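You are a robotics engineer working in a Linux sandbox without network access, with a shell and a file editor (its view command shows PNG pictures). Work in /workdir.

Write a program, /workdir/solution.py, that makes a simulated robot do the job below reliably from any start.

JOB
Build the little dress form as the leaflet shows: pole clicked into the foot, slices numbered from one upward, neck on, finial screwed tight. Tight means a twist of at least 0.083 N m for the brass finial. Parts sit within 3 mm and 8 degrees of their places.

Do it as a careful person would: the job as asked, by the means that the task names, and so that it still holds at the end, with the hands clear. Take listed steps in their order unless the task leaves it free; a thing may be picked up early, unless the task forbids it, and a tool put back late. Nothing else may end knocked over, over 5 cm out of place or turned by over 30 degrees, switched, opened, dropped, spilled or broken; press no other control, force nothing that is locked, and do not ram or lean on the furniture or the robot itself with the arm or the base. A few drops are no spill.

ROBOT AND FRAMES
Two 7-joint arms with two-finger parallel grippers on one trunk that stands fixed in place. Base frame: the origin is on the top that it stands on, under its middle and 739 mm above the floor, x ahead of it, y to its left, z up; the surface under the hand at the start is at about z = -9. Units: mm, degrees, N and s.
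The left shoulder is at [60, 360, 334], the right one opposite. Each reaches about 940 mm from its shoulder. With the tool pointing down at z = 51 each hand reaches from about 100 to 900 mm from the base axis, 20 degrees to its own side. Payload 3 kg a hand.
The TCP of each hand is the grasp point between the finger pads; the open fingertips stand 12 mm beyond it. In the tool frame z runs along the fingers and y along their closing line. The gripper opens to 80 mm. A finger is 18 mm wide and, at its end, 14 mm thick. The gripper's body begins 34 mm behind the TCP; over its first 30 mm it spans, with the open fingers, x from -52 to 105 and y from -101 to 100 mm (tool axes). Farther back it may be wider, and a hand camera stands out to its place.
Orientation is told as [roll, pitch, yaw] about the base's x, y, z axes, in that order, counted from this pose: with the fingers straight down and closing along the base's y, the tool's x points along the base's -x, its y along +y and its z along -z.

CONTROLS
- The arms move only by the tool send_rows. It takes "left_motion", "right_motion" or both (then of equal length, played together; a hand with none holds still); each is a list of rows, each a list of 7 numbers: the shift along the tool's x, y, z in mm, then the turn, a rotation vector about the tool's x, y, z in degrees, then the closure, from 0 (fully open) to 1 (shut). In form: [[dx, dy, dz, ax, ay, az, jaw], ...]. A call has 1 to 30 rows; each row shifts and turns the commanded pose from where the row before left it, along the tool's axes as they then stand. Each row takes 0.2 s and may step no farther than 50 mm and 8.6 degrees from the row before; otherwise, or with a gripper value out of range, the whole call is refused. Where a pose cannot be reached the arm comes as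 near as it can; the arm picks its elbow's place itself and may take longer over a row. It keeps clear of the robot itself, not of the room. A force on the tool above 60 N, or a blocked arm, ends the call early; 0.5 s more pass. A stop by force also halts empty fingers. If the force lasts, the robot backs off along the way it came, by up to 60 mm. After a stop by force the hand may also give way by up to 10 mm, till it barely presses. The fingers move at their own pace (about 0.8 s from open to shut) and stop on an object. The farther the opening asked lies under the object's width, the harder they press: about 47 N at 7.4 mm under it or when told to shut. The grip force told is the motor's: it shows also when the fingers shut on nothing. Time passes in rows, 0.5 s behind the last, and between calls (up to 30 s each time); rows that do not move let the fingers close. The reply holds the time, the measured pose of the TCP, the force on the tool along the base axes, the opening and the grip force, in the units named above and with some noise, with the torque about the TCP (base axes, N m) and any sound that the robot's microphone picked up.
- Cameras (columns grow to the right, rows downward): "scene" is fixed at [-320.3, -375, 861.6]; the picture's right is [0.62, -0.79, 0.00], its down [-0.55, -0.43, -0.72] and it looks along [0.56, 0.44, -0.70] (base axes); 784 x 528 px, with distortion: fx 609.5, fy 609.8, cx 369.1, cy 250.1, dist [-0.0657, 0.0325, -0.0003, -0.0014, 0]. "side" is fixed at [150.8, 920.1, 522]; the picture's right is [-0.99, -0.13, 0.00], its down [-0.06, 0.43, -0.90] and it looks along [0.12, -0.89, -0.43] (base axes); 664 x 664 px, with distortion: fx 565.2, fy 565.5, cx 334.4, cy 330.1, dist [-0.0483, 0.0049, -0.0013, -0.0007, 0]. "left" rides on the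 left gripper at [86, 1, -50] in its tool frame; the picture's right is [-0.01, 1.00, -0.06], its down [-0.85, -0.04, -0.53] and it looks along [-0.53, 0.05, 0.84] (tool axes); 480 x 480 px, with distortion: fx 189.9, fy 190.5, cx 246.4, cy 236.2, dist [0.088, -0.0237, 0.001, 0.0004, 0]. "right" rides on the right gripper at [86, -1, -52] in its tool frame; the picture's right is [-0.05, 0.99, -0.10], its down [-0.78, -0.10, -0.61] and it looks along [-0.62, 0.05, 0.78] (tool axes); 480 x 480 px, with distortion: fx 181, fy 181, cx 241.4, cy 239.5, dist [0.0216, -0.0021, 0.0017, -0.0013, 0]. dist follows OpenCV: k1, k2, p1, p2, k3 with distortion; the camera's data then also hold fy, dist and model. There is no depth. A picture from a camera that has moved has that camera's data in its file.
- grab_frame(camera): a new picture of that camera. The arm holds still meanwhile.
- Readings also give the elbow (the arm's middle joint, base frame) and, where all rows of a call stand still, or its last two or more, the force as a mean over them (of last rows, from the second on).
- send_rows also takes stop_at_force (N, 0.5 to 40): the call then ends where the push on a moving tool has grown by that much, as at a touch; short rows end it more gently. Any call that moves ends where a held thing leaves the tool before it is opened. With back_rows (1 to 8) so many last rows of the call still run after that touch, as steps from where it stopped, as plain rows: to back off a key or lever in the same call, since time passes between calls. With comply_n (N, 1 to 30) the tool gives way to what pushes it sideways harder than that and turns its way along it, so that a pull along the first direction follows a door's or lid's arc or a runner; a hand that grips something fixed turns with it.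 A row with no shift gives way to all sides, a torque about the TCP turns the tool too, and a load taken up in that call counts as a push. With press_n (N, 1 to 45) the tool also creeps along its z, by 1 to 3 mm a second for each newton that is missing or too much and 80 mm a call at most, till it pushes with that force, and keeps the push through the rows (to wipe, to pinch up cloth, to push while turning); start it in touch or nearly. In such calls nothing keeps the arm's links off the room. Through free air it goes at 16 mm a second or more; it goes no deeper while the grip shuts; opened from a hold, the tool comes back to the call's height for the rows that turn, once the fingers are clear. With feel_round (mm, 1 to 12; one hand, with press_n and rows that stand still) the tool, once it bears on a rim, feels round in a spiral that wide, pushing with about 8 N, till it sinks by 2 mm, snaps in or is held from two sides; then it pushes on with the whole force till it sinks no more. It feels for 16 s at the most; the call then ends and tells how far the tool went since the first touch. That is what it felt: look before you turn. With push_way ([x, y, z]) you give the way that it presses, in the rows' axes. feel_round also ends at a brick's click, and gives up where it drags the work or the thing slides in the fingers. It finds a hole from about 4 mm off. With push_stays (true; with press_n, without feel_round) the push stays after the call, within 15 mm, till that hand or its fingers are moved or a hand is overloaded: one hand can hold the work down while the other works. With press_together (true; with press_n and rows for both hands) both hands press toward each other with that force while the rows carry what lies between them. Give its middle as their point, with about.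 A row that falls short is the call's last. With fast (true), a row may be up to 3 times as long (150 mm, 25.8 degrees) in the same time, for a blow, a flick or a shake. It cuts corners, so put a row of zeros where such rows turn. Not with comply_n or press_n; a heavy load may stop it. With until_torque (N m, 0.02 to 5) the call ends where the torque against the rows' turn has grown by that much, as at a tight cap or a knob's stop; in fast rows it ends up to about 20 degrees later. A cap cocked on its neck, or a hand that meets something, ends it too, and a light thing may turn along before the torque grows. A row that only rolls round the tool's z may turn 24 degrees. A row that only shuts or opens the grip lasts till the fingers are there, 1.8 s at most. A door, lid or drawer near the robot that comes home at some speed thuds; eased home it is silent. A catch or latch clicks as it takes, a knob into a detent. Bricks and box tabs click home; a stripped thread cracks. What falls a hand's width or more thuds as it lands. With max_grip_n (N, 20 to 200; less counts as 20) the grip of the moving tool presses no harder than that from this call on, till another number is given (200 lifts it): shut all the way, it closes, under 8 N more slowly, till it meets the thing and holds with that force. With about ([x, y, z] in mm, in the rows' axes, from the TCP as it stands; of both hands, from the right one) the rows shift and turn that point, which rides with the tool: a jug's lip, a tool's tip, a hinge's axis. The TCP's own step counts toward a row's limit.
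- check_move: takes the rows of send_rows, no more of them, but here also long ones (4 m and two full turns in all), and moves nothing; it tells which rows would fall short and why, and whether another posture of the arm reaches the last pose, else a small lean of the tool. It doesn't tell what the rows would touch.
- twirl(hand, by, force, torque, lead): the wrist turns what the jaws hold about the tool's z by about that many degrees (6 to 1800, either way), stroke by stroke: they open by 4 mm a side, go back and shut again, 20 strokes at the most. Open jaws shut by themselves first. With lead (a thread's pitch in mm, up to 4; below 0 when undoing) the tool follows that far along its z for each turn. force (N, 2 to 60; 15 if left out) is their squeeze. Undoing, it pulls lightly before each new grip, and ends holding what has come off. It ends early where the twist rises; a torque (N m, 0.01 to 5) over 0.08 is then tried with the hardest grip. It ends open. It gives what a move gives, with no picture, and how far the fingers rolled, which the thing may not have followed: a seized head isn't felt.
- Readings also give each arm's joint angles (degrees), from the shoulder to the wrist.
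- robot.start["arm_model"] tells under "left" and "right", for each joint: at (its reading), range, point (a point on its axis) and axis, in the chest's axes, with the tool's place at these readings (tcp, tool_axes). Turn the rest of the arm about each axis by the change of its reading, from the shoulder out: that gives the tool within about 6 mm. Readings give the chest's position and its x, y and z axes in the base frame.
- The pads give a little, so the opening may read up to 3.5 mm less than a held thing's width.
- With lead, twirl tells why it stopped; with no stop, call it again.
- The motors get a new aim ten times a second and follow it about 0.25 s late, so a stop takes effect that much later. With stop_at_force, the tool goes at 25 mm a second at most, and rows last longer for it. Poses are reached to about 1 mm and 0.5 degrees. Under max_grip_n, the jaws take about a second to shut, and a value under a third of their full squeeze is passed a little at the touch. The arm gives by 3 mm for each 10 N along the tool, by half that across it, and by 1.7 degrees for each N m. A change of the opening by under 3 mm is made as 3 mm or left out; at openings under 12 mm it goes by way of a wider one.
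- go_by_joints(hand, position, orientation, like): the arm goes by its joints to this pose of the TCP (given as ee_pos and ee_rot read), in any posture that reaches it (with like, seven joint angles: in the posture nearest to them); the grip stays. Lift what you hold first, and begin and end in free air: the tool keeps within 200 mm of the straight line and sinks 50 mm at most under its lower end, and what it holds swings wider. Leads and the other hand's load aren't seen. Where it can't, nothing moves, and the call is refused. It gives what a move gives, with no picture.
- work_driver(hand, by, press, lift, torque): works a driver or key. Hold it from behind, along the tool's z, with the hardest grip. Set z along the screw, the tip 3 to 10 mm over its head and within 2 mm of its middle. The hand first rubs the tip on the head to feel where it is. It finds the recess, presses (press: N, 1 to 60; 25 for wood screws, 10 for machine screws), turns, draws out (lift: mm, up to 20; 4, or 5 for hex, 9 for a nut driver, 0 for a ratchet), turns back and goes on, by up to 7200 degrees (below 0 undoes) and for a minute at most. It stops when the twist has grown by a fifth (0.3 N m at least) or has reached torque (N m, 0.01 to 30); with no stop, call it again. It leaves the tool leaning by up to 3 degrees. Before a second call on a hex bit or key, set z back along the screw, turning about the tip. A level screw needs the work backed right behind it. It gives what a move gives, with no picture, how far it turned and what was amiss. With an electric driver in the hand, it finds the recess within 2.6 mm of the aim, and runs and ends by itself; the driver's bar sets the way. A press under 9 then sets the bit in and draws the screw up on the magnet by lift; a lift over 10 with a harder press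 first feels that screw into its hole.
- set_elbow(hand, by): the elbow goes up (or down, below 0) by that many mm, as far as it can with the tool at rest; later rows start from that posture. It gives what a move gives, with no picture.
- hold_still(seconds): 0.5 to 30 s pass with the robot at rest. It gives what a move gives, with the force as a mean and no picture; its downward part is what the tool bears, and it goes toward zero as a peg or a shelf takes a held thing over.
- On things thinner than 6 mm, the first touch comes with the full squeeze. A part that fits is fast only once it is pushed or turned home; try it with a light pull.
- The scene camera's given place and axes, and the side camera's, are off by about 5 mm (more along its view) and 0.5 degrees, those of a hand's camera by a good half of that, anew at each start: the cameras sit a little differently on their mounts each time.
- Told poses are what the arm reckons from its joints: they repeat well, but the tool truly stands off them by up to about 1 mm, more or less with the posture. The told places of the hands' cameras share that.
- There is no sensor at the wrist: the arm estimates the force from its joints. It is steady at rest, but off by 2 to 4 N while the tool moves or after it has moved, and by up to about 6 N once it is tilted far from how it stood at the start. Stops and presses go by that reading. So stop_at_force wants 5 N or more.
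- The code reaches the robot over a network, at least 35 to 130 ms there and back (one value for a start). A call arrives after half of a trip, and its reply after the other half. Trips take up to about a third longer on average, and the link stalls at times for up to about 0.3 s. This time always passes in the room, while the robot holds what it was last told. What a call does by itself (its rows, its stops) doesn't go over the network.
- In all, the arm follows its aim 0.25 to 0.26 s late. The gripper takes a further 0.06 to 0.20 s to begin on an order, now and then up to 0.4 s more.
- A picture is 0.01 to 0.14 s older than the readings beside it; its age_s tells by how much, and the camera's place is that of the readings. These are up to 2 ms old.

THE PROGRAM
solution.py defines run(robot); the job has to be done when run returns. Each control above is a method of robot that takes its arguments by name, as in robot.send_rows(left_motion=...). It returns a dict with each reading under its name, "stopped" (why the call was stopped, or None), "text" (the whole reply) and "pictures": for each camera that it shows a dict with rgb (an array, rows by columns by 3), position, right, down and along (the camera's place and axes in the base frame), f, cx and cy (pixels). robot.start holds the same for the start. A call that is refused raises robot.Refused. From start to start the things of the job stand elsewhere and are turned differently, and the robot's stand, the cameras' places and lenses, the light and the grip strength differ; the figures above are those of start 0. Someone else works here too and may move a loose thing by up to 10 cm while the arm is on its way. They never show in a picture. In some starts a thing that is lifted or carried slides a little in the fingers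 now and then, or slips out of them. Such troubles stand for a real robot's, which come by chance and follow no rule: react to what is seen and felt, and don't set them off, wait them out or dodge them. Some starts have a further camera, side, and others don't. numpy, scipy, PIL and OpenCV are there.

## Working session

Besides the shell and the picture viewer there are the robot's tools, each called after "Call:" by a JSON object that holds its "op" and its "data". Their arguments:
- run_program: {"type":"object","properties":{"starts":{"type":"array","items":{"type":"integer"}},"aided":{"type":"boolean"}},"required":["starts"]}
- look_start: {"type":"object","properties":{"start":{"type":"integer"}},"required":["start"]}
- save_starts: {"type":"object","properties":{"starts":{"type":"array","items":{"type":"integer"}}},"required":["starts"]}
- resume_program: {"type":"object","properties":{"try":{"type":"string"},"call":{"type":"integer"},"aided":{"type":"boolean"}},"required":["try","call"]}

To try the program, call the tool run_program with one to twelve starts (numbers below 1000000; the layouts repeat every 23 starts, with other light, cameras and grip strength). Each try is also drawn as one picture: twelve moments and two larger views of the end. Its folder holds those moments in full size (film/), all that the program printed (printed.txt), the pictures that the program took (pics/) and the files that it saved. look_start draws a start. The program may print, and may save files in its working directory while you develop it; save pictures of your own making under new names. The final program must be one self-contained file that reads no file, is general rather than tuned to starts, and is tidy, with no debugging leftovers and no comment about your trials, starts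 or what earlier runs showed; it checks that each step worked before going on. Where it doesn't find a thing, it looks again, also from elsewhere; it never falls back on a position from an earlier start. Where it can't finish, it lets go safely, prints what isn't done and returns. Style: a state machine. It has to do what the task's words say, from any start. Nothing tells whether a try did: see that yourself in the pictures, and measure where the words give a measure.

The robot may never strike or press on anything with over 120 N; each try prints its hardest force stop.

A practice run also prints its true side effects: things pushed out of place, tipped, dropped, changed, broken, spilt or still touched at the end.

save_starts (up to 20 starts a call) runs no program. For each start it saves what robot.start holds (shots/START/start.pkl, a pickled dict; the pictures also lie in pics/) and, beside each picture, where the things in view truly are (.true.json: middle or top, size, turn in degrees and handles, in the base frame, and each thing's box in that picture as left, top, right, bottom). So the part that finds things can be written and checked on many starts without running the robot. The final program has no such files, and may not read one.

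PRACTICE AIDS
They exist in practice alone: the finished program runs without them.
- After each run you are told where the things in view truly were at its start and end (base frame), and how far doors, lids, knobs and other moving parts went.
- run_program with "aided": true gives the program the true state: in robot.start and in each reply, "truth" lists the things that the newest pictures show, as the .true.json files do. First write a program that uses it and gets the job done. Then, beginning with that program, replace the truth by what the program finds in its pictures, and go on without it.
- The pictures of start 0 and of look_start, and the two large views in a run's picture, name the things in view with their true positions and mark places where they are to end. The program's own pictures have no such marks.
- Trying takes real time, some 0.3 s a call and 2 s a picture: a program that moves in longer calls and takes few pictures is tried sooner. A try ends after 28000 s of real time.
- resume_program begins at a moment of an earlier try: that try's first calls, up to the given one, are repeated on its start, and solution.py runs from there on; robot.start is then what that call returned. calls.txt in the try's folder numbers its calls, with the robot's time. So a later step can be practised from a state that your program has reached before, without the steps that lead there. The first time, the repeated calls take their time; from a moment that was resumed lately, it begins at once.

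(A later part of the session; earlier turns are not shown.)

Call:
{"op": "run_program", "data": {"starts": [0,6,8,15], "aided": true}}

```text
start 0: the program ran to its end; ended at 658 s after 257 calls; force stops 0; side effects: none; picture: runs/037_start0/film.png
truly, at the start (base frame, mm): iron foot middle [291.0, -13.0, 24.0], turned -95.0 degrees; number one slice middle [263.0, -360.0, 2.0], turned 82.0 degrees; number two slice middle [271.0, -119.0, 5.0], turned -117.0 degrees; number three slice middle [125.0, 56.0, -1.0], turned 97.0 degrees; number four slice middle [334.0, 298.0, 5.0], turned -1.0 degrees; number five slice middle [387.0, 18.0, 5.0], turned -6.0 degrees; number six slice middle [376.0, 141.0, 5.0], turned 179.0 degrees; number seven slice middle [219.0, 293.0, 5.0], turned -166.0 degrees; number eight slice middle [153.0, -220.0, 5.0], turned 77.0 degrees; wooden neck middle [485.0, 309.0, 3.0], turned -7.0 degrees; flat pole middle [359.0, -116.0, 84.0], turned 79.0 degrees; brass finial middle [440.0, 288.0, 11.0], turned -16.0 degrees; leaflet middle [557.0, -68.0, 124.0], turned -102.0 degrees; blue work board middle [292.0, 2.0, 6.0], turned -101.0 degrees; orange t-shirt middle [359.0, 520.0, 22.0], its own corners (two of the hem, then the upper outer ends) [[366.0, 484.0, -2.0], [374.0, 510.0, -7.0], [453.0, 560.0, -8.0], [254.0, 512.0, -7.0]], the middle of its top edge [349.0, 566.0, -7.0], 21% lying open
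truly, at the end (base frame, mm): iron foot middle [291.0, -13.0, 24.0], turned -95.0 degrees; number one slice middle [263.0, -360.0, 2.0], turned 82.0 degrees; number two slice middle [271.0, -119.0, 5.0], turned -117.0 degrees; number three slice middle [125.0, 56.0, -1.0], turned 97.0 degrees; number four slice middle [334.0, 298.0, 5.0], turned -1.0 degrees; number five slice middle [387.0, 18.0, 5.0], turned -6.0 degrees; number six slice middle [376.0, 141.0, 5.0], turned 179.0 degrees; number seven slice middle [219.0, 293.0, 5.0], turned -166.0 degrees; number eight slice middle [153.0, -220.0, 5.0], turned 77.0 degrees; wooden neck middle [485.0, 309.0, 3.0], turned -7.0 degrees; flat pole middle [336.0, -83.0, 81.0], turned 79.0 degrees; brass finial middle [440.0, 288.0, 11.0], turned -16.0 degrees
Dropped pole
LINE_UP: dropped
FETCH: no hand can get at the pole
FETCH: no hand can get at the pole
FETCH: no hand can get at the pole
FETCH: no clear way for the left arm
FETCH: no hand can get at the pole
FETCH: no hand can get at the pole
FETCH: no hand can get at the pole
FETCH: no hand can get at the pole
Not done: the pole, slice 1, slice 2, slice 3, slice 4, slice 5, slice 6, slice 7, slice 8, the neck, the finial

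start 6: the program ran to its end; ended at 1275 s after 744 calls; force stops 0; side effects: form neck is still touched; picture: runs/037_start6/film.png
truly, at the start (base frame, mm): iron foot middle [285.0, -44.0, 24.0], turned 6.0 degrees; number one slice middle [168.0, -106.0, 4.0], turned 135.0 degrees; number two slice middle [183.0, 235.0, 3.0], turned 114.0 degrees; number three slice middle [180.0, -271.0, 4.0], turned -145.0 degrees; number four slice middle [441.0, 144.0, 4.0], turned 68.0 degrees; number five slice middle [426.0, 287.0, 4.0], turned -80.0 degrees; number six slice middle [328.0, 190.0, 4.0], turned -165.0 degrees; number seven slice middle [306.0, -177.0, 4.0], turned -150.0 degrees; number eight slice middle [392.0, -282.0, 4.0], turned -172.0 degrees; wooden neck middle [237.0, 116.0, 5.0], turned 178.0 degrees; flat pole middle [373.0, -117.0, 84.0], turned 82.0 degrees; brass finial middle [234.0, 314.0, 11.0], turned 73.0 degrees; leaflet middle [561.0, -38.0, 124.0], turned -98.0 degrees; blue work board middle [299.0, -3.0, 5.0], turned -98.0 degrees
truly, at the end (base frame, mm): iron foot middle [285.0, -44.0, 24.0], turned 6.0 degrees; number one slice middle [285.0, -45.0, 58.0], turned 7.0 degrees; number two slice middle [285.0, -44.0, 73.0], turned -174.0 degrees; number three slice middle [285.0, -45.0, 88.0], turned -174.0 degrees; number four slice middle [285.0, -44.0, 103.0], turned 6.0 degrees; number five slice middle [284.0, -44.0, 118.0], turned -175.0 degrees; number six slice middle [285.0, -44.0, 133.0], turned -174.0 degrees; number seven slice middle [284.0, -44.0, 148.0], turned -175.0 degrees; number eight slice middle [285.0, -44.0, 163.0], turned -174.0 degrees; wooden neck middle [389.0, 124.0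, 325.0], turned -142.0 degrees; flat pole middle [285.0, -44.0, 114.0], turned 6.0 degrees; brass finial middle [234.0, 314.0, 11.0], turned 73.0 degrees; leaflet middle [561.0, -38.0, 124.0], turned -98.0 degrees; blue work board middle [299.0, -3.0, 5.0], turned -98.0 degrees
Dropped pole
LINE_UP: dropped
Dropped 1
LINE_UP: dropped
Dropped 2
LINE_UP: dropped
Dropped 3
LINE_UP: dropped
Dropped 4
LINE_UP: dropped
Dropped 5
LINE_UP: dropped
Dropped 6
LINE_UP: dropped
Dropped 7
LINE_UP: dropped
Dropped neck
LINE_UP: dropped
SET_DOWN: the left arm was refused its way
SET_DOWN: the left arm was refused its way
SET_DOWN: the left arm was refused its way
SET_DOWN: the left arm was refused its way
SET_DOWN: the left arm was refused its way
SET_DOWN: the left arm was refused its way
SET_DOWN: the left arm was refused its way
SET_DOWN: the left arm was refused its way
LEAVE: the left arm was refused its way
Not done: the neck, the finial

start 8: the program ran to its end; ended at 1207 s after 595 calls; force stops 0; side effects: none; picture: runs/037_start8/film.png
truly, at the start (base frame, mm): iron foot middle [319.0, -173.0, 30.0], turned 97.0 degrees; number one slice middle [301.0, -433.0, 11.0], turned -165.0 degrees; number two slice middle [269.0, -29.0, 11.0], turned -153.0 degrees; number three slice middle [138.0, -161.0, 5.0], turned 48.0 degrees; number four slice middle [502.0, 149.0, 9.0], turned -53.0 degrees; number five slice middle [437.0, -164.0, 11.0], turned 178.0 degrees; number six slice middle [341.0, -289.0, 11.0], turned -96.0 degrees; number seven slice middle [412.0, 4.0, 11.0], turned -170.0 degrees; number eight slice middle [457.0, -404.0, 11.0], turned 176.0 degrees; wooden neck middle [424.0, 162.0, 12.0], turned 83.0 degrees; flat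 pole middle [426.0, -254.0, 90.0], turned -92.0 degrees; brass finial middle [207.0, 158.0, 15.0], turned -2.0 degrees; leaflet middle [594.0, -145.0, 130.0], turned -93.0 degrees; blue work board middle [340.0, -150.0, 12.0], turned -92.0 degrees
truly, at the end (base frame, mm): iron foot middle [319.0, -174.0, 30.0], turned 96.0 degrees; number one slice middle [319.0, -174.0, 65.0], turned -87.0 degrees; number two slice middle [319.0, -173.0, 79.0], turned 94.0 degrees; number three slice middle [319.0, -174.0, 94.0], turned -86.0 degrees; number four slice middle [319.0, -173.0, 109.0], turned -86.0 degrees; number five slice middle [458.0, -215.0, 11.0], turned -56.0 degrees; number six slice middle [333.0, -318.0, 11.0], turned -85.0 degrees; number seven slice middle [412.0, 4.0, 11.0], turned -170.0 degrees; number eight slice middle [457.0, -404.0, 11.0], turned 176.0 degrees; wooden neck middle [425.0, 162.0, 12.0], turned 83.0 degrees; flat pole middle [319.0, -174.0, 119.0], turned -86.0 degrees; brass finial middle [207.0, 158.0, 15.0], turned -2.0 degrees; leaflet middle [595.0, -145.0, 130.0], turned -93.0 degrees; orange t-shirt middle [324.0, 372.0, 28.0], its own corners (two of the hem, then the upper outer ends) [[336.0, 338.0, 4.0], [340.0, 365.0, -1.0], [410.0, 427.0, -1.0], [221.0, 347.0, -1.0]], the middle of its top edge [307.0, 416.0, 0.0], 21% lying open
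Dropped pole
LINE_UP: dropped
Dropped 1
LINE_UP: dropped
Dropped 2
LINE_UP: dropped
Dropped 3
LINE_UP: dropped
Dropped 4
LINE_UP: dropped
Dropped 5
LINE_UP: dropped
FETCH: slice 5 did not come up
FETCH: no hand can get at slice 5
FETCH: slice 5 did not come up
FETCH: no hand can get at slice 5
FETCH: slice 5 did not come up
FETCH: slice 5 did not come up
FETCH: no hand can get at slice 5
FETCH: slice 5 did not come up
Not done: slice 5, slice 6, slice 7, slice 8, the neck, the finial

start 15: the program ran to its end; ended at 320 s after 136 calls; force stops 0; side effects: none; picture: runs/037_start15/film.png
truly, at the start (base frame, mm): iron foot middle [354.0, -55.0, 24.0], turned -75.0 degrees; number one slice middle [356.0, -398.0, 2.0], turned -96.0 degrees; number two slice middle [368.0, 94.0, 4.0], turned 142.0 degrees; number three slice middle [252.0, 103.0, 4.0], turned -177.0 degrees; number four slice middle [325.0, 291.0, 4.0], turned 125.0 degrees; number five slice middle [474.0, -54.0, 4.0], turned 52.0 degrees; number six slice middle [248.0, -155.0, 4.0], turned 134.0 degrees; number seven slice middle [389.0, -157.0, 4.0], turned -1.0 degrees; number eight slice middle [496.0, -328.0, 4.0], turned -81.0 degrees; wooden neck middle [242.0, 257.0, 5.0], turned 116.0 degrees; flat pole middle [466.0, -138.0, 86.0], turned 95.0 degrees; brass finial middle [440.0, 295.0, 11.0], turned -153.0 degrees; leaflet middle [630.0, -18.0, 123.0], turned -86.0 degrees; blue work board middle [366.0, -39.0, 5.0], turned -86.0 degrees; orange t-shirt middle [294.0, 479.0, 21.0], its own corners (two of the hem, then the upper outer ends) [[310.0, 445.0, -3.0], [311.0, 473.0, -8.0], [374.0, 542.0, -9.0], [195.0, 443.0, -8.0]], the middle of its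 top edge [272.0, 521.0, -8.0], 21% lying open
truly, at the end (base frame, mm): iron foot middle [354.0, -55.0, 24.0], turned -75.0 degrees; number one slice middle [356.0, -398.0, 2.0], turned -96.0 degrees; number two slice middle [368.0, 94.0, 4.0], turned 142.0 degrees; number three slice middle [252.0, 103.0, 4.0], turned -177.0 degrees; number four slice middle [325.0, 291.0, 4.0], turned 125.0 degrees; number five slice middle [474.0, -54.0, 4.0], turned 52.0 degrees; number six slice middle [248.0, -155.0, 4.0], turned 134.0 degrees; number seven slice middle [389.0, -157.0, 4.0], turned -1.0 degrees; number eight slice middle [496.0, -328.0, 4.0], turned -81.0 degrees; wooden neck middle [242.0, 257.0, 5.0], turned 116.0 degrees; flat pole middle [427.0, -109.0, 82.0], turned 95.0 degrees; brass finial middle [440.0, 295.0, 11.0], turned -153.0 degrees
Dropped pole
LINE_UP: dropped
FETCH: no hand can get at the pole
FETCH: no hand can get at the pole
FETCH: no hand can get at the pole
FETCH: no hand can get at the pole
FETCH: no hand can get at the pole
FETCH: no hand can get at the pole
FETCH: no hand can get at the pole
FETCH: no hand can get at the pole
Not done: the pole, slice 1, slice 2, slice 3, slice 4, slice 5, slice 6, slice 7, slice 8, the neck, the finial
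```

```bash
cd /workdir && wc -l src/*.py && cat src/00_head.py src/10_geometry.py src/20_shapes.py
```

```text
   16 src/00_head.py
  201 src/10_geometry.py
   88 src/20_shapes.py
  227 src/30_views.py
  410 src/35_finding.py
  114 src/40_kinematics.py
  316 src/50_room.py
  215 src/55_grips.py
  315 src/60_job.py
 1902 total
"""Builds the little dress form: foot, pole, eight slices, neck and finial."""
from enum import Enum, auto
from functools import cache, cached_property
from itertools import islice, product
from typing import NamedTuple

import cv2
import numpy as np
from numpy.linalg import inv, norm
from scipy.optimize import linear_sum_assignment
from scipy.sparse.csgraph import dijkstra
from scipy.spatial import ConvexHull
from scipy.spatial.distance import cdist
from scipy.spatial.transform import Rotation


# ---------------------------------------------------------------- geometry

UP = np.array([0.0, 0.0, 1.0])


def pose(position=(0, 0, 0), angles=(0, 0, 0)):
    """A 4 x 4 pose from a position and roll, pitch and yaw in degrees."""
    T = np.eye(4)
    T[:3, :3] = Rotation.from_euler("xyz", angles, degrees=True).as_matrix()
    T[:3, 3] = position
    return T


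def nudge(step):
    """A 4 x 4 pose from a shift and a rotation vector in radians."""
    T = np.eye(4)
    T[:3, :3] = Rotation.from_rotvec(step[3:]).as_matrix()
    T[:3, 3] = step[:3]
    return T


def between(A, B):
    """The shift and rotation vector that lead from pose A to pose B, in A's axes."""
    D = inv(A) @ B
    return np.r_[D[:3, 3], Rotation.from_matrix(D[:3, :3]).as_rotvec()]


def moved(T, shift):
    """The pose T shifted along the base axes."""
    return pose(shift) @ T


def apply(T, points):
    return points @ T[:3, :3].T + T[:3, 3]


def apply_each(poses, points):
    return points @ poses[:, :3, :3].transpose(0, 2, 1) + poses[:, None, :3, 3]


def yaw_of(T):
    return np.degrees(np.arctan2(T[1, 0], T[0, 0]))


def tilt_of(T):
    return np.degrees(np.arccos(min(1.0, abs(T[2, 2]))))


def wrap(angle, period=360):
    return (angle + period / 2) % period - period / 2


def flat_gap(A, B):
    """The distance between two poses as seen from above."""
    return norm(A[:2, 3] - B[:2, 3])


def oval(a, b, z, power=2.0, count=48):
    turn = np.arange(count) * 2 * np.pi / count
    c, s = np.cos(turn), np.sin(turn)
    radius = (np.abs(c) ** power + np.abs(s) ** power) ** (-1 / power)
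    return np.c_[a * radius * c, b * radius * s, np.full(count, float(z))]


def disc(radius, z, count=48):
    return oval(radius, radius, z, count=count)


def oblong(a, b, z):
    return np.array([[a, b, z], [-a, b, z], [-a, -b, z], [a, -b, z]], float)


def corners(xs, ys, zs):
    return np.array(list(product(xs, ys, zs)), float)


def row_of(a, b, count):
    return np.linspace(np.array(a, float), np.array(b, float), count)


ALL_WAYS = np.vstack([disc(np.cos(rise), np.sin(rise), 16) for rise in np.radians([0, 20, 45, 70])])


class Solid:
    """The convex hull of some points."""

    def __init__(self, *rings):
        self.points = np.vstack(rings)
        hull = ConvexHull(self.points)
        self.faces = hull.equations
        self.planes = np.unique(self.faces.round(4), axis=0)
        self.bounds = np.vstack([self.planes, np.c_[ALL_WAYS, -(self.points @ ALL_WAYS.T).max(0)]])
        self.edges = np.array([(corner[k - 1], corner[k - 2], face, other[k])
                               for face, (corner, other) in enumerate(zip(hull.simplices, hull.neighbors))
                               for k in range(3) if other[k] > face])
        normals = self.faces[self.edges[:, 2:], :3]
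        self.sharp = (normals[:, 0] * normals[:, 1]).sum(1) < np.cos(np.radians(36))
        self.middle = (self.points.min(0) + self.points.max(0)) / 2
        self.radius = norm(self.points - self.middle, axis=1).max()

    def lines(self, eye):
        """The ends of the outline edges and creases that face an eye."""
        facing = (self.faces[:, :3] @ eye + self.faces[:, 3] > 0)[self.edges[:, 2:]].sum(1)
        return self.edges[(facing == 1) | ((facing == 2) & self.sharp), :2]

    def gap(self, points, radii):
        """How far each ball keeps from the solid at the least; below zero where it reaches in."""
        gaps = norm(points - self.middle, axis=-1) - self.radius - radii
        near = gaps < 40
        depths = (points[near] @ self.bounds[:, :3].T + self.bounds[:, 3]).max(-1)
        gaps[near] = depths - np.broadcast_to(radii, gaps.shape)[near]
        return gaps

    def hides(self, points, eye, grow):
        """Which of the points lie behind or in the solid, grown by so much, as seen from an eye."""
        near = points @ self.planes[:, :3].T + self.planes[:, 3] - grow
        far = self.planes[:, :3] @ eye + self.planes[:, 3] - grow
        crossing = near / (near - far + 1e-12)
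        enters = np.where(near > 0, crossing, 0).max(1)
        leaves = np.where(far > 0, crossing, 1).min(1)
        return (enters < leaves) & ~((near > 0) & (far > 0)).any(1)


class Shape:
    """Convex solids and flat marks. A mark is a loop, and whether its inside is lighter (1), darker (-1) or either (0).

    Marks face upward, but for the underside's, which is the mouth of a hole.
    """

    def __init__(self, solids, marks=(), underside=None):
        self.solids, self.marks = solids, marks
        self.loops = [(*mark, 1) for mark in marks] + [(underside, 0, -1)] * (underside is not None)
        self.points = np.vstack([solid.points for solid in solids] + [loop for loop, _, _ in self.loops])
        self.height = self.points[:, 2].max()
        self.outline = self.points[np.unique((self.points @ np.vstack([ALL_WAYS, -ALL_WAYS]).T).argmax(0))]

    def lines(self, eye, marked):
        """The edges to be expected from an eye: the numbers of their ends, and their shade."""
        found, first = [np.zeros((0, 3), int)], 0
        for solid in self.solids:
            ends = solid.lines(eye) + first
            found.append(np.c_[ends, np.zeros(len(ends), int)])
            first += len(solid.points)
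        for loop, shade, facing in self.loops:
            ends = first + np.arange(len(loop))
            if marked and facing * (eye[2] - loop[0, 2]) > 0:
                found.append(np.c_[ends, np.roll(ends, -1), np.full(len(loop), shade)])
            first += len(loop)
        return np.vstack(found)


class Body:
    """A shape at a pose."""

    def __init__(self, name, shape, T, scale=1.0):
        self.name, self.shape, self.T, self.scale = name, shape, T, scale

    def at(self, T):
        return Body(self.name, self.shape, T, self.scale)

    def local(self, points):
        return (points - self.T[:3, 3]) @ self.T[:3, :3] / self.scale

    def world(self, points):
        return apply(self.T, points * self.scale)

    @property
    def height(self):
        return self.shape.height * self.scale

    @property
    def middle(self):
        return self.world(self.shape.height / 2 * UP)

    @property
    def upright(self):
        return self.T[2, 2] > 0.7

    @property
    def breadth(self):
        return np.ptp(self.shape.outline[:, 1]) * self.scale

    @property
    def outline(self):
        return self.world(self.shape.outline)

    def gap(self, points, radii=0.0):
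        local = self.local(points)
        return self.scale * np.min([solid.gap(local, radii / self.scale) for solid in self.shape.solids], 0)

    def hides(self, points, eye, grow):
        points, eye = self.local(points), self.local(eye)
        rays = (points - eye) / norm(points - eye, axis=1)[:, None]
        hidden = np.zeros(len(points), bool)
        for solid in self.shape.solids:
            close = norm(np.cross(rays, solid.middle - eye), axis=1) < solid.radius + 2 * abs(grow)
            if close.any():
                hidden[close] |= solid.hides(points[close], eye, grow)
        return hidden


# ---------------------------------------------------------------- shapes, in mm at the nominal size

# The outlines of the printed digits in tenths of a millimetre, each with the ink on its left.
DIGITS = {
    1: "-10,65 -40,44 -41,32 -38,29 -14,44 -10,42 -9,-41 -14,-46 -40,-48 -42,-61 -39,-65 43,-65 46,-60 44,-47 19,-46 "
       "16,-42 14,63",
    2: "-28,63 -40,51 -45,38 -44,33 -22,31 -11,45 3,48 14,42 16,28 9,14 -35,-28 -46,-46 -46,-62 -37,-65 44,-63 "
       "46,-49 42,-43 -8,-43 -13,-39 -11,-34 24,-5 38,13 44,32 38,54 30,62 13,69 -5,70",
    3: "-15,66 -28,61 -36,54 -44,35 -23,32 -15,44 -5,49 4,49 14,43 18,31 16,20 6,13 -12,10 -14,-5 15,-14 20,-21 "
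       "20,-35 14,-44 2,-48 -14,-45 -25,-29 -44,-30 -47,-33 -39,-52 -26,-62 -11,-66 13,-66 35,-56 45,-40 46,-25 "
       "42,-14 33,-5 18,1 38,17 42,28 42,39 36,53 22,64 6,67",
    4: "8,69 1,63 -49,-15 -50,-34 -45,-38 8,-38 11,-43 11,-62 33,-64 36,-60 36,-40 52,-35 53,-21 51,-18 39,-18 "
       "35,-14 35,65 31,69; 9,38 10,-15 7,-18 -25,-17 -24,-10",
    5: "-37,68 -40,63 -44,-3 -23,-5 -8,2 7,2 18,-9 20,-25 16,-36 6,-44 -11,-43 -25,-29 -45,-31 -47,-35 -45,-42 "
       "-37,-54 -20,-63 4,-65 22,-61 36,-51 44,-37 47,-21 45,-3 37,11 23,21 1,24 -17,18 -17,44 -13,50 37,50 38,66 "
       "36,68",
    6: "-5,68 -25,61 -39,44 -46,14 -46,-18 -40,-41 -29,-56 -12,-65 10,-66 27,-60 41,-45 46,-25 43,-6 36,8 19,18 0,20 "
       "-20,11 -19,28 -12,42 -4,48 9,46 19,36 37,38 41,42 36,53 26,62 13,67; -2,1 12,-2 20,-18 16,-39 11,-44 2,-46 "
       "-6,-45 -13,-40 -19,-25 -17,-8",
    7: "39,65 -42,65 -46,62 -46,49 -43,45 14,45 17,42 -19,-23 -26,-53 -24,-65 -7,-65 -2,-62 9,-13 41,45",
    8: "-22,66 -37,56 -45,40 -43,22 -28,3 -39,-4 -46,-16 -47,-39 -38,-55 -22,-63 -11,-66 21,-64 35,-55 44,-40 46,-27 "
       "43,-14 37,-4 26,5 40,21 42,43 35,56 21,65 -1,68; -11,-6 5,-5 16,-12 19,-32 12,-45 -6,-48 -18,-40 -21,-22 "
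       "-18,-13; -6,50 8,49 16,37 14,21 4,14 -11,16 -18,25 -17,42",
}
# The form's half width and half depth where the slices meet, from the bottom up.
SEAMS = [(40.2, 25.4), (42.9, 27.1), (39.5, 25.4), (31.8, 21.5), (29.3, 20.2), (34.5, 24.3), (39.3, 27.0), (42.3, 23.4),
         (28.2, 15.8)]
BULGES = {2: [(41.7, 26.8, 7.3)], 6: [(36.9, 26.0, 7.3)], 8: [(42.8, 21.1, 5.8), (38.4, 18.2, 10.9)]}
SLICES = range(1, 9)
SLICE_HEIGHT = 14.55
HOLE = (8.9, 6.1)
BOARD = np.array([136.0, 328.0, 6.0])  # half depth, half length, thickness
HOLDER_ON_BOARD = np.array([89.0, -103.2, 0.0])


def slice_shape(number):
    """Odd slices are pale with dark ink, even ones dark with white ink. Each bears its underlined number twice."""
    rings = [(*SEAMS[number - 1], 0), *BULGES.get(number, []), (*SEAMS[number], SLICE_HEIGHT)]
    digit = [np.array([[*map(int, point.split(",")), 0] for point in loop.split()]) / 10 + [0, 1.5, 0]
             for loop in DIGITS[number].split(";")]
    ink = [loop + [17.4, 0, SLICE_HEIGHT] for loop in [*digit, oblong(4.3, 0.95, 0) - [0, 8.1, 0]]]
    pale = number % 2
    marks = [(loop * [side, side, 1], -1 if pale else 1) for loop in ink for side in (1, -1)]
    return Shape([Solid(*[oval(*ring, 2.4) for ring in rings])], [(oblong(*HOLE, SLICE_HEIGHT), -pale), *marks],
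                 oblong(*HOLE, 0))


SHAPES = {number: slice_shape(number) for number in SLICES}
INK = {number: Shape([], SHAPES[number].marks[1:]) for number in SLICES}
SHAPES["neck"] = Shape([Solid(disc(15.5, 0.2), disc(14.0, 16.6))], [(oblong(*HOLE, 16.6), -1)], oblong(*HOLE, 0.2))
SHAPES["finial"] = Shape([Solid(disc(13.2, 0.2), disc(13.2, 10.3), disc(5.5, 13.9)),
                          Solid(disc(5.5, 13.9), disc(7.7, 19.9), disc(7.4, 21.8), disc(1.8, 27.9))], underside=disc(2.8, 0.2, 16))
SHAPES["foot"] = Shape([Solid(disc(51.2, 0.9), disc(51.2, 10.3), disc(17.9, 19.2)), Solid(disc(18.7, 33.4), disc(18.3, 54.2))],
                       [(oblong(8.7, 5.9, 54.2), -1)])
SHAPES["pole"] = Shape([Solid(oblong(8.36, 5.5, 0), oblong(8.36, 5.5, 155.9), oblong(6.55, 3.7, 157.7)),
                        Solid(disc(2.55, 157.7, 16), disc(2.55, 167.2, 16))])
SHAPES["stud"] = Shape([Solid(disc(2.55, 160.5, 16), disc(2.55, 167.2, 16))])
SHAPES["holder"] = Shape([Solid(oblong(20.6, 17.7, 0), oblong(20.6, 17.7, 22.9))])
SHAPES["leaflet"] = Shape([Solid(corners([0], [-210, 210], [3]), corners([180], [-210, 210], [262]), [[181, 0, 259]])])
SHAPES["board"] = Shape([Solid(oblong(*BOARD[:2], -BOARD[2]), oblong(*BOARD[:2], 0))])

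ORDER = ("pole", *SLICES, "neck", "finial")
SOCKET, SHOULDER, TIP = 54.2, 191.5, 201.0  # heights in the finished form
SEATS = {"pole": 33.8, **{name: SOCKET + 14.9 * k for k, name in enumerate(ORDER[1:-1])}, "finial": SHOULDER}
SHAPES["tip"] = Shape([Solid(solid.points.clip(min=[-9, -9, 115]) + SEATS["pole"] * UP) for solid in SHAPES["pole"].solids])


@cache
def form_shape(count):
    """The foot with so many parts in their places."""
    levels = [("foot", 0)] + [(name, SEATS[name]) for name in ORDER[:count]]
    top, height = levels[-1]
    return Shape([Solid(solid.points + [0, 0, z]) for name, z in levels for solid in SHAPES[name].solids],
                 [(loop + [0, 0, height], shade) for loop, shade in SHAPES[top].marks[bool(count):]])


def hand_bodies(tool, opening):
    """The fingers and the palm, somewhat large, as they stand in the way of the hand's own camera."""
    return [Body("hand", FINGER, tool @ pose(angles=(0, 0, turn)) @ pose((0, opening / 2, 0))) for turn in (0, 180)] + [
        Body("hand", PALM, tool)]


FINGER = Shape([Solid(corners([-9.5, 9.5], [0, 15], [12.5, -7])),
                Solid(corners([-9.5, 9.5], [5, 16], [-5]), corners([-11, 11], [3, 28], [-36]))])
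PAD = pose((0, 0, -6))  # the TCP, seen from the middle of the part of the pads that is used
PALM = Shape([Solid(corners([-21, 21], [-103, 103], [-33]), corners([-33, 33], [-103, 103], [-90]))])
```

```bash
cd /workdir && cat src/30_views.py
```

```text
# ---------------------------------------------------------------- pictures

def camera_pose(picture):
    T = pose(picture["position"])
    T[:3, :3] = Rotation.from_matrix(np.c_[picture["right"], picture["down"], picture["along"]]).as_matrix()
    return T


def sample(image, pixels):
    return cv2.remap(image, pixels.astype(np.float32), None, cv2.INTER_LINEAR, borderMode=cv2.BORDER_REPLICATE)


class Eye:
    """A hand's camera: where it is told to sit on the tool, and what the pictures say is wrong with that."""

    def __init__(self, picture, tool):
        self.mount = inv(tool) @ camera_pose(picture)
        self.error = np.zeros(6)
        self.cast = 0.0


class View:
    """One picture from a hand's camera. What the hand covers is left out, and so is what a given load covers."""

    def __init__(self, picture, eye, opening, load=None):
        self.eye, self.opening = eye, opening
        self.tool = camera_pose(picture) @ inv(eye.mount)
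        self.error = np.zeros(3)
        self.image = picture["rgb"].astype(np.float32)
        self.smooth = cv2.GaussianBlur(self.image, (0, 0), 0.7)
        self.focal = np.array([picture["f"], picture.get("fy", picture["f"])])
        self.centre = np.array([picture["cx"], picture["cy"]])
        self.lens = picture.get("dist", np.zeros(5))
        self.hand = hand_bodies(self.tool, opening) + ([load.at(self.tool @ load.T)] if load else [])
        self.update()
        self.clear = np.ones(self.image.shape[:2], np.float32)
        for body in self.hand:
            for solid in body.shape.solids:
                ends = body.world(solid.points)[solid.edges[:, :2]]
                pixels, ahead = self.project(row_of(ends[:, 0], ends[:, 1], 12).reshape(-1, 3), 4.0)
                cv2.fillConvexPoly(self.clear, cv2.convexHull(pixels[ahead].astype(np.int32)), 0)
        self.clear = cv2.erode(self.clear, np.ones((7, 7)), borderType=cv2.BORDER_CONSTANT, borderValue=0)

    @cached_property
    def tint(self):
        """How much redder than blue each pixel is."""
        red, _, blue = cv2.split(cv2.GaussianBlur(self.image, (0, 0), 1.2) + 6)
        return np.log(red / blue)

    @cached_property
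    def light(self):
        return self.image.mean(2)

    @cached_property
    def gradients(self):
        soft = cv2.GaussianBlur(self.image, (0, 0), 1.0)
        return [cv2.Sobel(soft, -1, *way, scale=1 / 8) for way in ((1, 0), (0, 1))]

    def update(self):
        self.T = moved(self.tool @ self.eye.mount @ nudge(self.eye.error), self.error)
        self.place = self.T[:3, 3]

    def project(self, points, widest=3.3):
        """Pixels of points, and whether they lie ahead of the lens."""
        seen = (points - self.place) @ self.T[:3, :3]
        depth = np.maximum(seen[..., 2], 1.0)
        x, y = seen[..., 0] / depth, seen[..., 1] / depth
        r = np.minimum(x * x + y * y, widest)
        k1, k2, p1, p2, k3 = self.lens
        gain = 1 + r * (k1 + r * (k2 + r * k3))
        bent = np.stack([x * gain + 2 * p1 * x * y + p2 * (r + 2 * x * x),
                         y * gain + 2 * p2 * x * y + p1 * (r + 2 * y * y)], -1)
        return bent * self.focal + self.centre, (seen[..., 2] > 5) & (r < widest)

    def shows(self, points):
        """Whether points lie in the picture, clear of the hand."""
        pixels, ahead = self.project(points)
        return ahead & (sample(self.clear, pixels.reshape(-1, *pixels.shape[-2:])).reshape(ahead.shape) > 0.5)

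    def detail(self, points):
        """Pixels to the square millimetre on a level surface at these points."""
        rays = points - self.place
        depth = np.maximum(rays @ self.T[:3, 2], 0.6 * norm(rays, axis=-1))
        return self.focal[0] ** 2 * np.maximum(-rays[..., 2], 0) / depth ** 3


# ---------------------------------------------------------------- fitting shapes to the edges in pictures

class Edges:
    """Points along the edges that a body should show in a view."""

    def __init__(self, view, body, others, marked=True):
        lines = body.shape.lines(body.local(view.place), marked)
        ends = body.world(body.shape.points)[lines[:, :2]]
        pixels, ahead = view.project(ends)
        long = norm(ends[:, 1] - ends[:, 0], axis=1) > 250
        lengths = np.where(long, 300, norm(pixels[:, 1] - pixels[:, 0], axis=1).clip(max=400) * ahead.any(1))
        reach = np.cumsum(lengths)
        steps = np.arange(0.5, lengths.sum(), 1.5)
        which = np.searchsorted(reach, steps)
        self.share = (reach[which] - steps) / lengths[which]
        self.lines = lines[which]
        points = self.points(body)
        pixels, keep = view.project(points)
        keep &= (np.abs(pixels / view.image.shape[1::-1] - 0.5) < 0.49).all(1)
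        for other, grow in [(body, -0.1)] + [(other, 0.7) for other in view.hand + others if other is not body]:
            keep[keep] = ~other.hides(points[keep], view.place, grow)
        self.share, self.lines = self.share[keep], self.lines[keep]

    def __len__(self):
        return len(self.lines)

    def points(self, body):
        ends = body.shape.points[self.lines[:, :2]]
        return body.world(ends[:, 0] + self.share[:, None] * (ends[:, 1] - ends[:, 0]))

    def geometry(self, view, body):
        """The points, their pixels, the normals there, and how far the edge moves in the picture with its point."""
        points = self.points(body)
        pixels = view.project(points[:, None] + 0.1 * np.eye(4, 3, -1))[0]
        slopes = (pixels[:, 1:] - pixels[:, :1]) / 0.1
        ends = body.shape.points[self.lines[:, :2]]
        along = np.einsum("ni,nij->nj", (ends[:, 1] - ends[:, 0]) @ body.T[:3, :3].T, slopes)
        normals = along[:, ::-1] * [1, -1] / (norm(along, axis=1)[:, None] + 1e-9)
        return points, pixels[:, 0], normals, np.einsum("nij,nj->ni", slopes, normals)

    def strength(self, change):
        """How well changes of colour across the edges, one row to a point, suit them."""
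        light = change.mean(-1)
        shade = self.lines[:, 2:]
        return np.where(shade == 0, np.sqrt(light ** 2 + 2 * ((change - light[..., None]) ** 2).sum(-1)),
                        np.maximum(shade * light, 0))

    def match(self, view, pixels, normals, reach):
        """The offset of the likeliest edge in the picture from each point, and how far to trust it."""
        offsets = np.arange(-reach - 0.5, reach + 0.75, 0.5)
        across, along = normals[:, None], (normals[:, ::-1] * [1, -1])[:, None]
        spots = pixels[:, None] + offsets[:, None] * across
        strength = self.strength(sum(side * sample(view.smooth, spots + k * along + 0.6 * side * across)
                                     for k, side in product((-1.2, 0, 1.2), (1, -1))) / 3.6)
        before, at, after = strength[:, :-2], strength[:, 1:-1], strength[:, 2:]
        score = np.sqrt(at) * ((at >= before) & (at > after)) * np.exp(-(offsets[1:-1] / reach) ** 2)
        best = np.arange(len(score)), score.argmax(1)
        fine = 0.25 * (after[best] - before[best]) / np.maximum(2 * at[best] - before[best] - after[best], 1e-6)
        return offsets[1:-1][best[1]] + np.clip(fine, -0.25, 0.25), np.clip((at[best] - 1.5) / 5, 0, 1) * (score[best] > 0)


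def spread(shift, height, tilt, turn):
    """How far a pose may be off, in mm and degrees."""
    return np.r_[np.broadcast_to(shift, 2), height, np.radians([*np.broadcast_to(tilt, 2), turn])]


def fit(bodies, views, spreads, others=(), reaches=(5, 4, 3, 2, 2, 1.5), calibrate=False):
    """Moves bodies onto the edges in views and tells what share of each body's edges was found.

    With calibrate, the common size of the bodies and the errors of the cameras are found along with them.
    """
    eyes = list({id(view.eye): view.eye for view in views}.values())
    starts = [body.T for body in bodies]
    at_eyes = 6 * len(bodies)
    at_views = at_eyes + 6 * len(eyes)
    slack = np.concatenate([*spreads, np.tile(spread(3, 6, 0.4, 0.4) if calibrate else [1e-6] * 6, len(eyes)),
                            np.full(3 * len(views), 0.4 if calibrate else 1e-6), [0.05 if calibrate else 1e-7]])
    for reach in reaches:
        drift = np.concatenate([between(T, body.T) for T, body in zip(starts, bodies)]
                               + [eye.error * calibrate for eye in eyes] + [view.error * calibrate for view in views] + [[0]])
        normal, pull = np.diag(slack ** -2.0), -drift / slack ** 2
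        tally = np.zeros((len(bodies), 2))
        for (b, body), (v, view) in product(enumerate(bodies), enumerate(views)):
            edges = Edges(view, body, [*bodies, *others], marked=reach < 3.5)
            if len(edges) < 12:
                continue
            points, pixels, normals, slopes = edges.geometry(view, body)
            offsets, trust = edges.match(view, pixels, normals, reach)
            weights = trust / (1 + (offsets / (0.3 * reach)) ** 2) * min(1.0, 250 / len(edges))
            arms, R = points - body.T[:3, 3], body.T[:3, :3]
            J = np.c_[slopes @ R, np.cross(arms, slopes) @ R, -slopes @ view.T[:3, :3],
                      -np.cross(points - view.place, slopes) @ view.T[:3, :3], -slopes, (slopes * arms).sum(1)]
            e = at_eyes + 6 * eyes.index(view.eye)
            columns = np.r_[6 * b:6 * b + 6, e:e + 6, at_views + 3 * v:at_views + 3 * v + 3, len(slack) - 1]
            normal[np.ix_(columns, columns)] += J.T @ (weights[:, None] * J)
            pull[columns] += J.T @ (weights * offsets)
            tally[b] += (trust * (np.abs(offsets) < 0.8)).sum(), len(edges)
        step = slack * np.linalg.solve(normal * np.outer(slack, slack), pull * slack)
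        for b, body in enumerate(bodies):
            body.T = body.T @ nudge(step[6 * b:6 * b + 6])
        if calibrate:
            for body in bodies:
                body.scale *= 1 + step[-1]
            for e, eye in enumerate(eyes):
                eye.error += step[at_eyes + 6 * e:at_eyes + 6 * e + 6]
            for v, view in enumerate(views):
                view.error += step[at_views + 3 * v:at_views + 3 * v + 3]
                view.update()
    return tally[:, 0] / np.maximum(tally[:, 1], 40)


def sweep(body, views, others, *ranges, frame=None, marked=True):
    """Moves a body to the best of all shifts along x, y and z and turns about them, given as six ranges.

    The axes are its own, or those of a frame. Tells how strong its edges are there.
    """
    frame = body.T if frame is None else frame
    steps = np.array(list(product(*ranges)), float)
    turns = Rotation.from_rotvec(steps[:, 3:], degrees=True).as_matrix()
    scores, count = np.zeros(len(steps)), 0
    for view in views:
        edges = Edges(view, body, others, marked)
        if len(edges) < 12:
            continue
        every = slice(None, None, 1 + len(edges) // 200)
        edges.lines, edges.share = edges.lines[every], edges.share[every]
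        points, _, normals, _ = edges.geometry(view, body)
        tried = np.einsum("kij,nj->nki", turns, apply(inv(frame), points)) + steps[:, :3]
        pixels = view.project(apply(frame, tried))[0]
        change = sum(sample(gradient, pixels) * normals[:, k, None, None] for k, gradient in enumerate(view.gradients))
        scores += np.sqrt(edges.strength(change).clip(max=16)).sum(0)
        count += len(edges)
    best = steps[scores.argmax()]
    body.T = frame @ nudge(np.r_[best[:3], np.radians(best[3:])]) @ inv(frame) @ body.T
    return scores.max() / max(count, 40)


def span(reach, step):
    return np.arange(-(reach // step), reach // step + 1) * step
```

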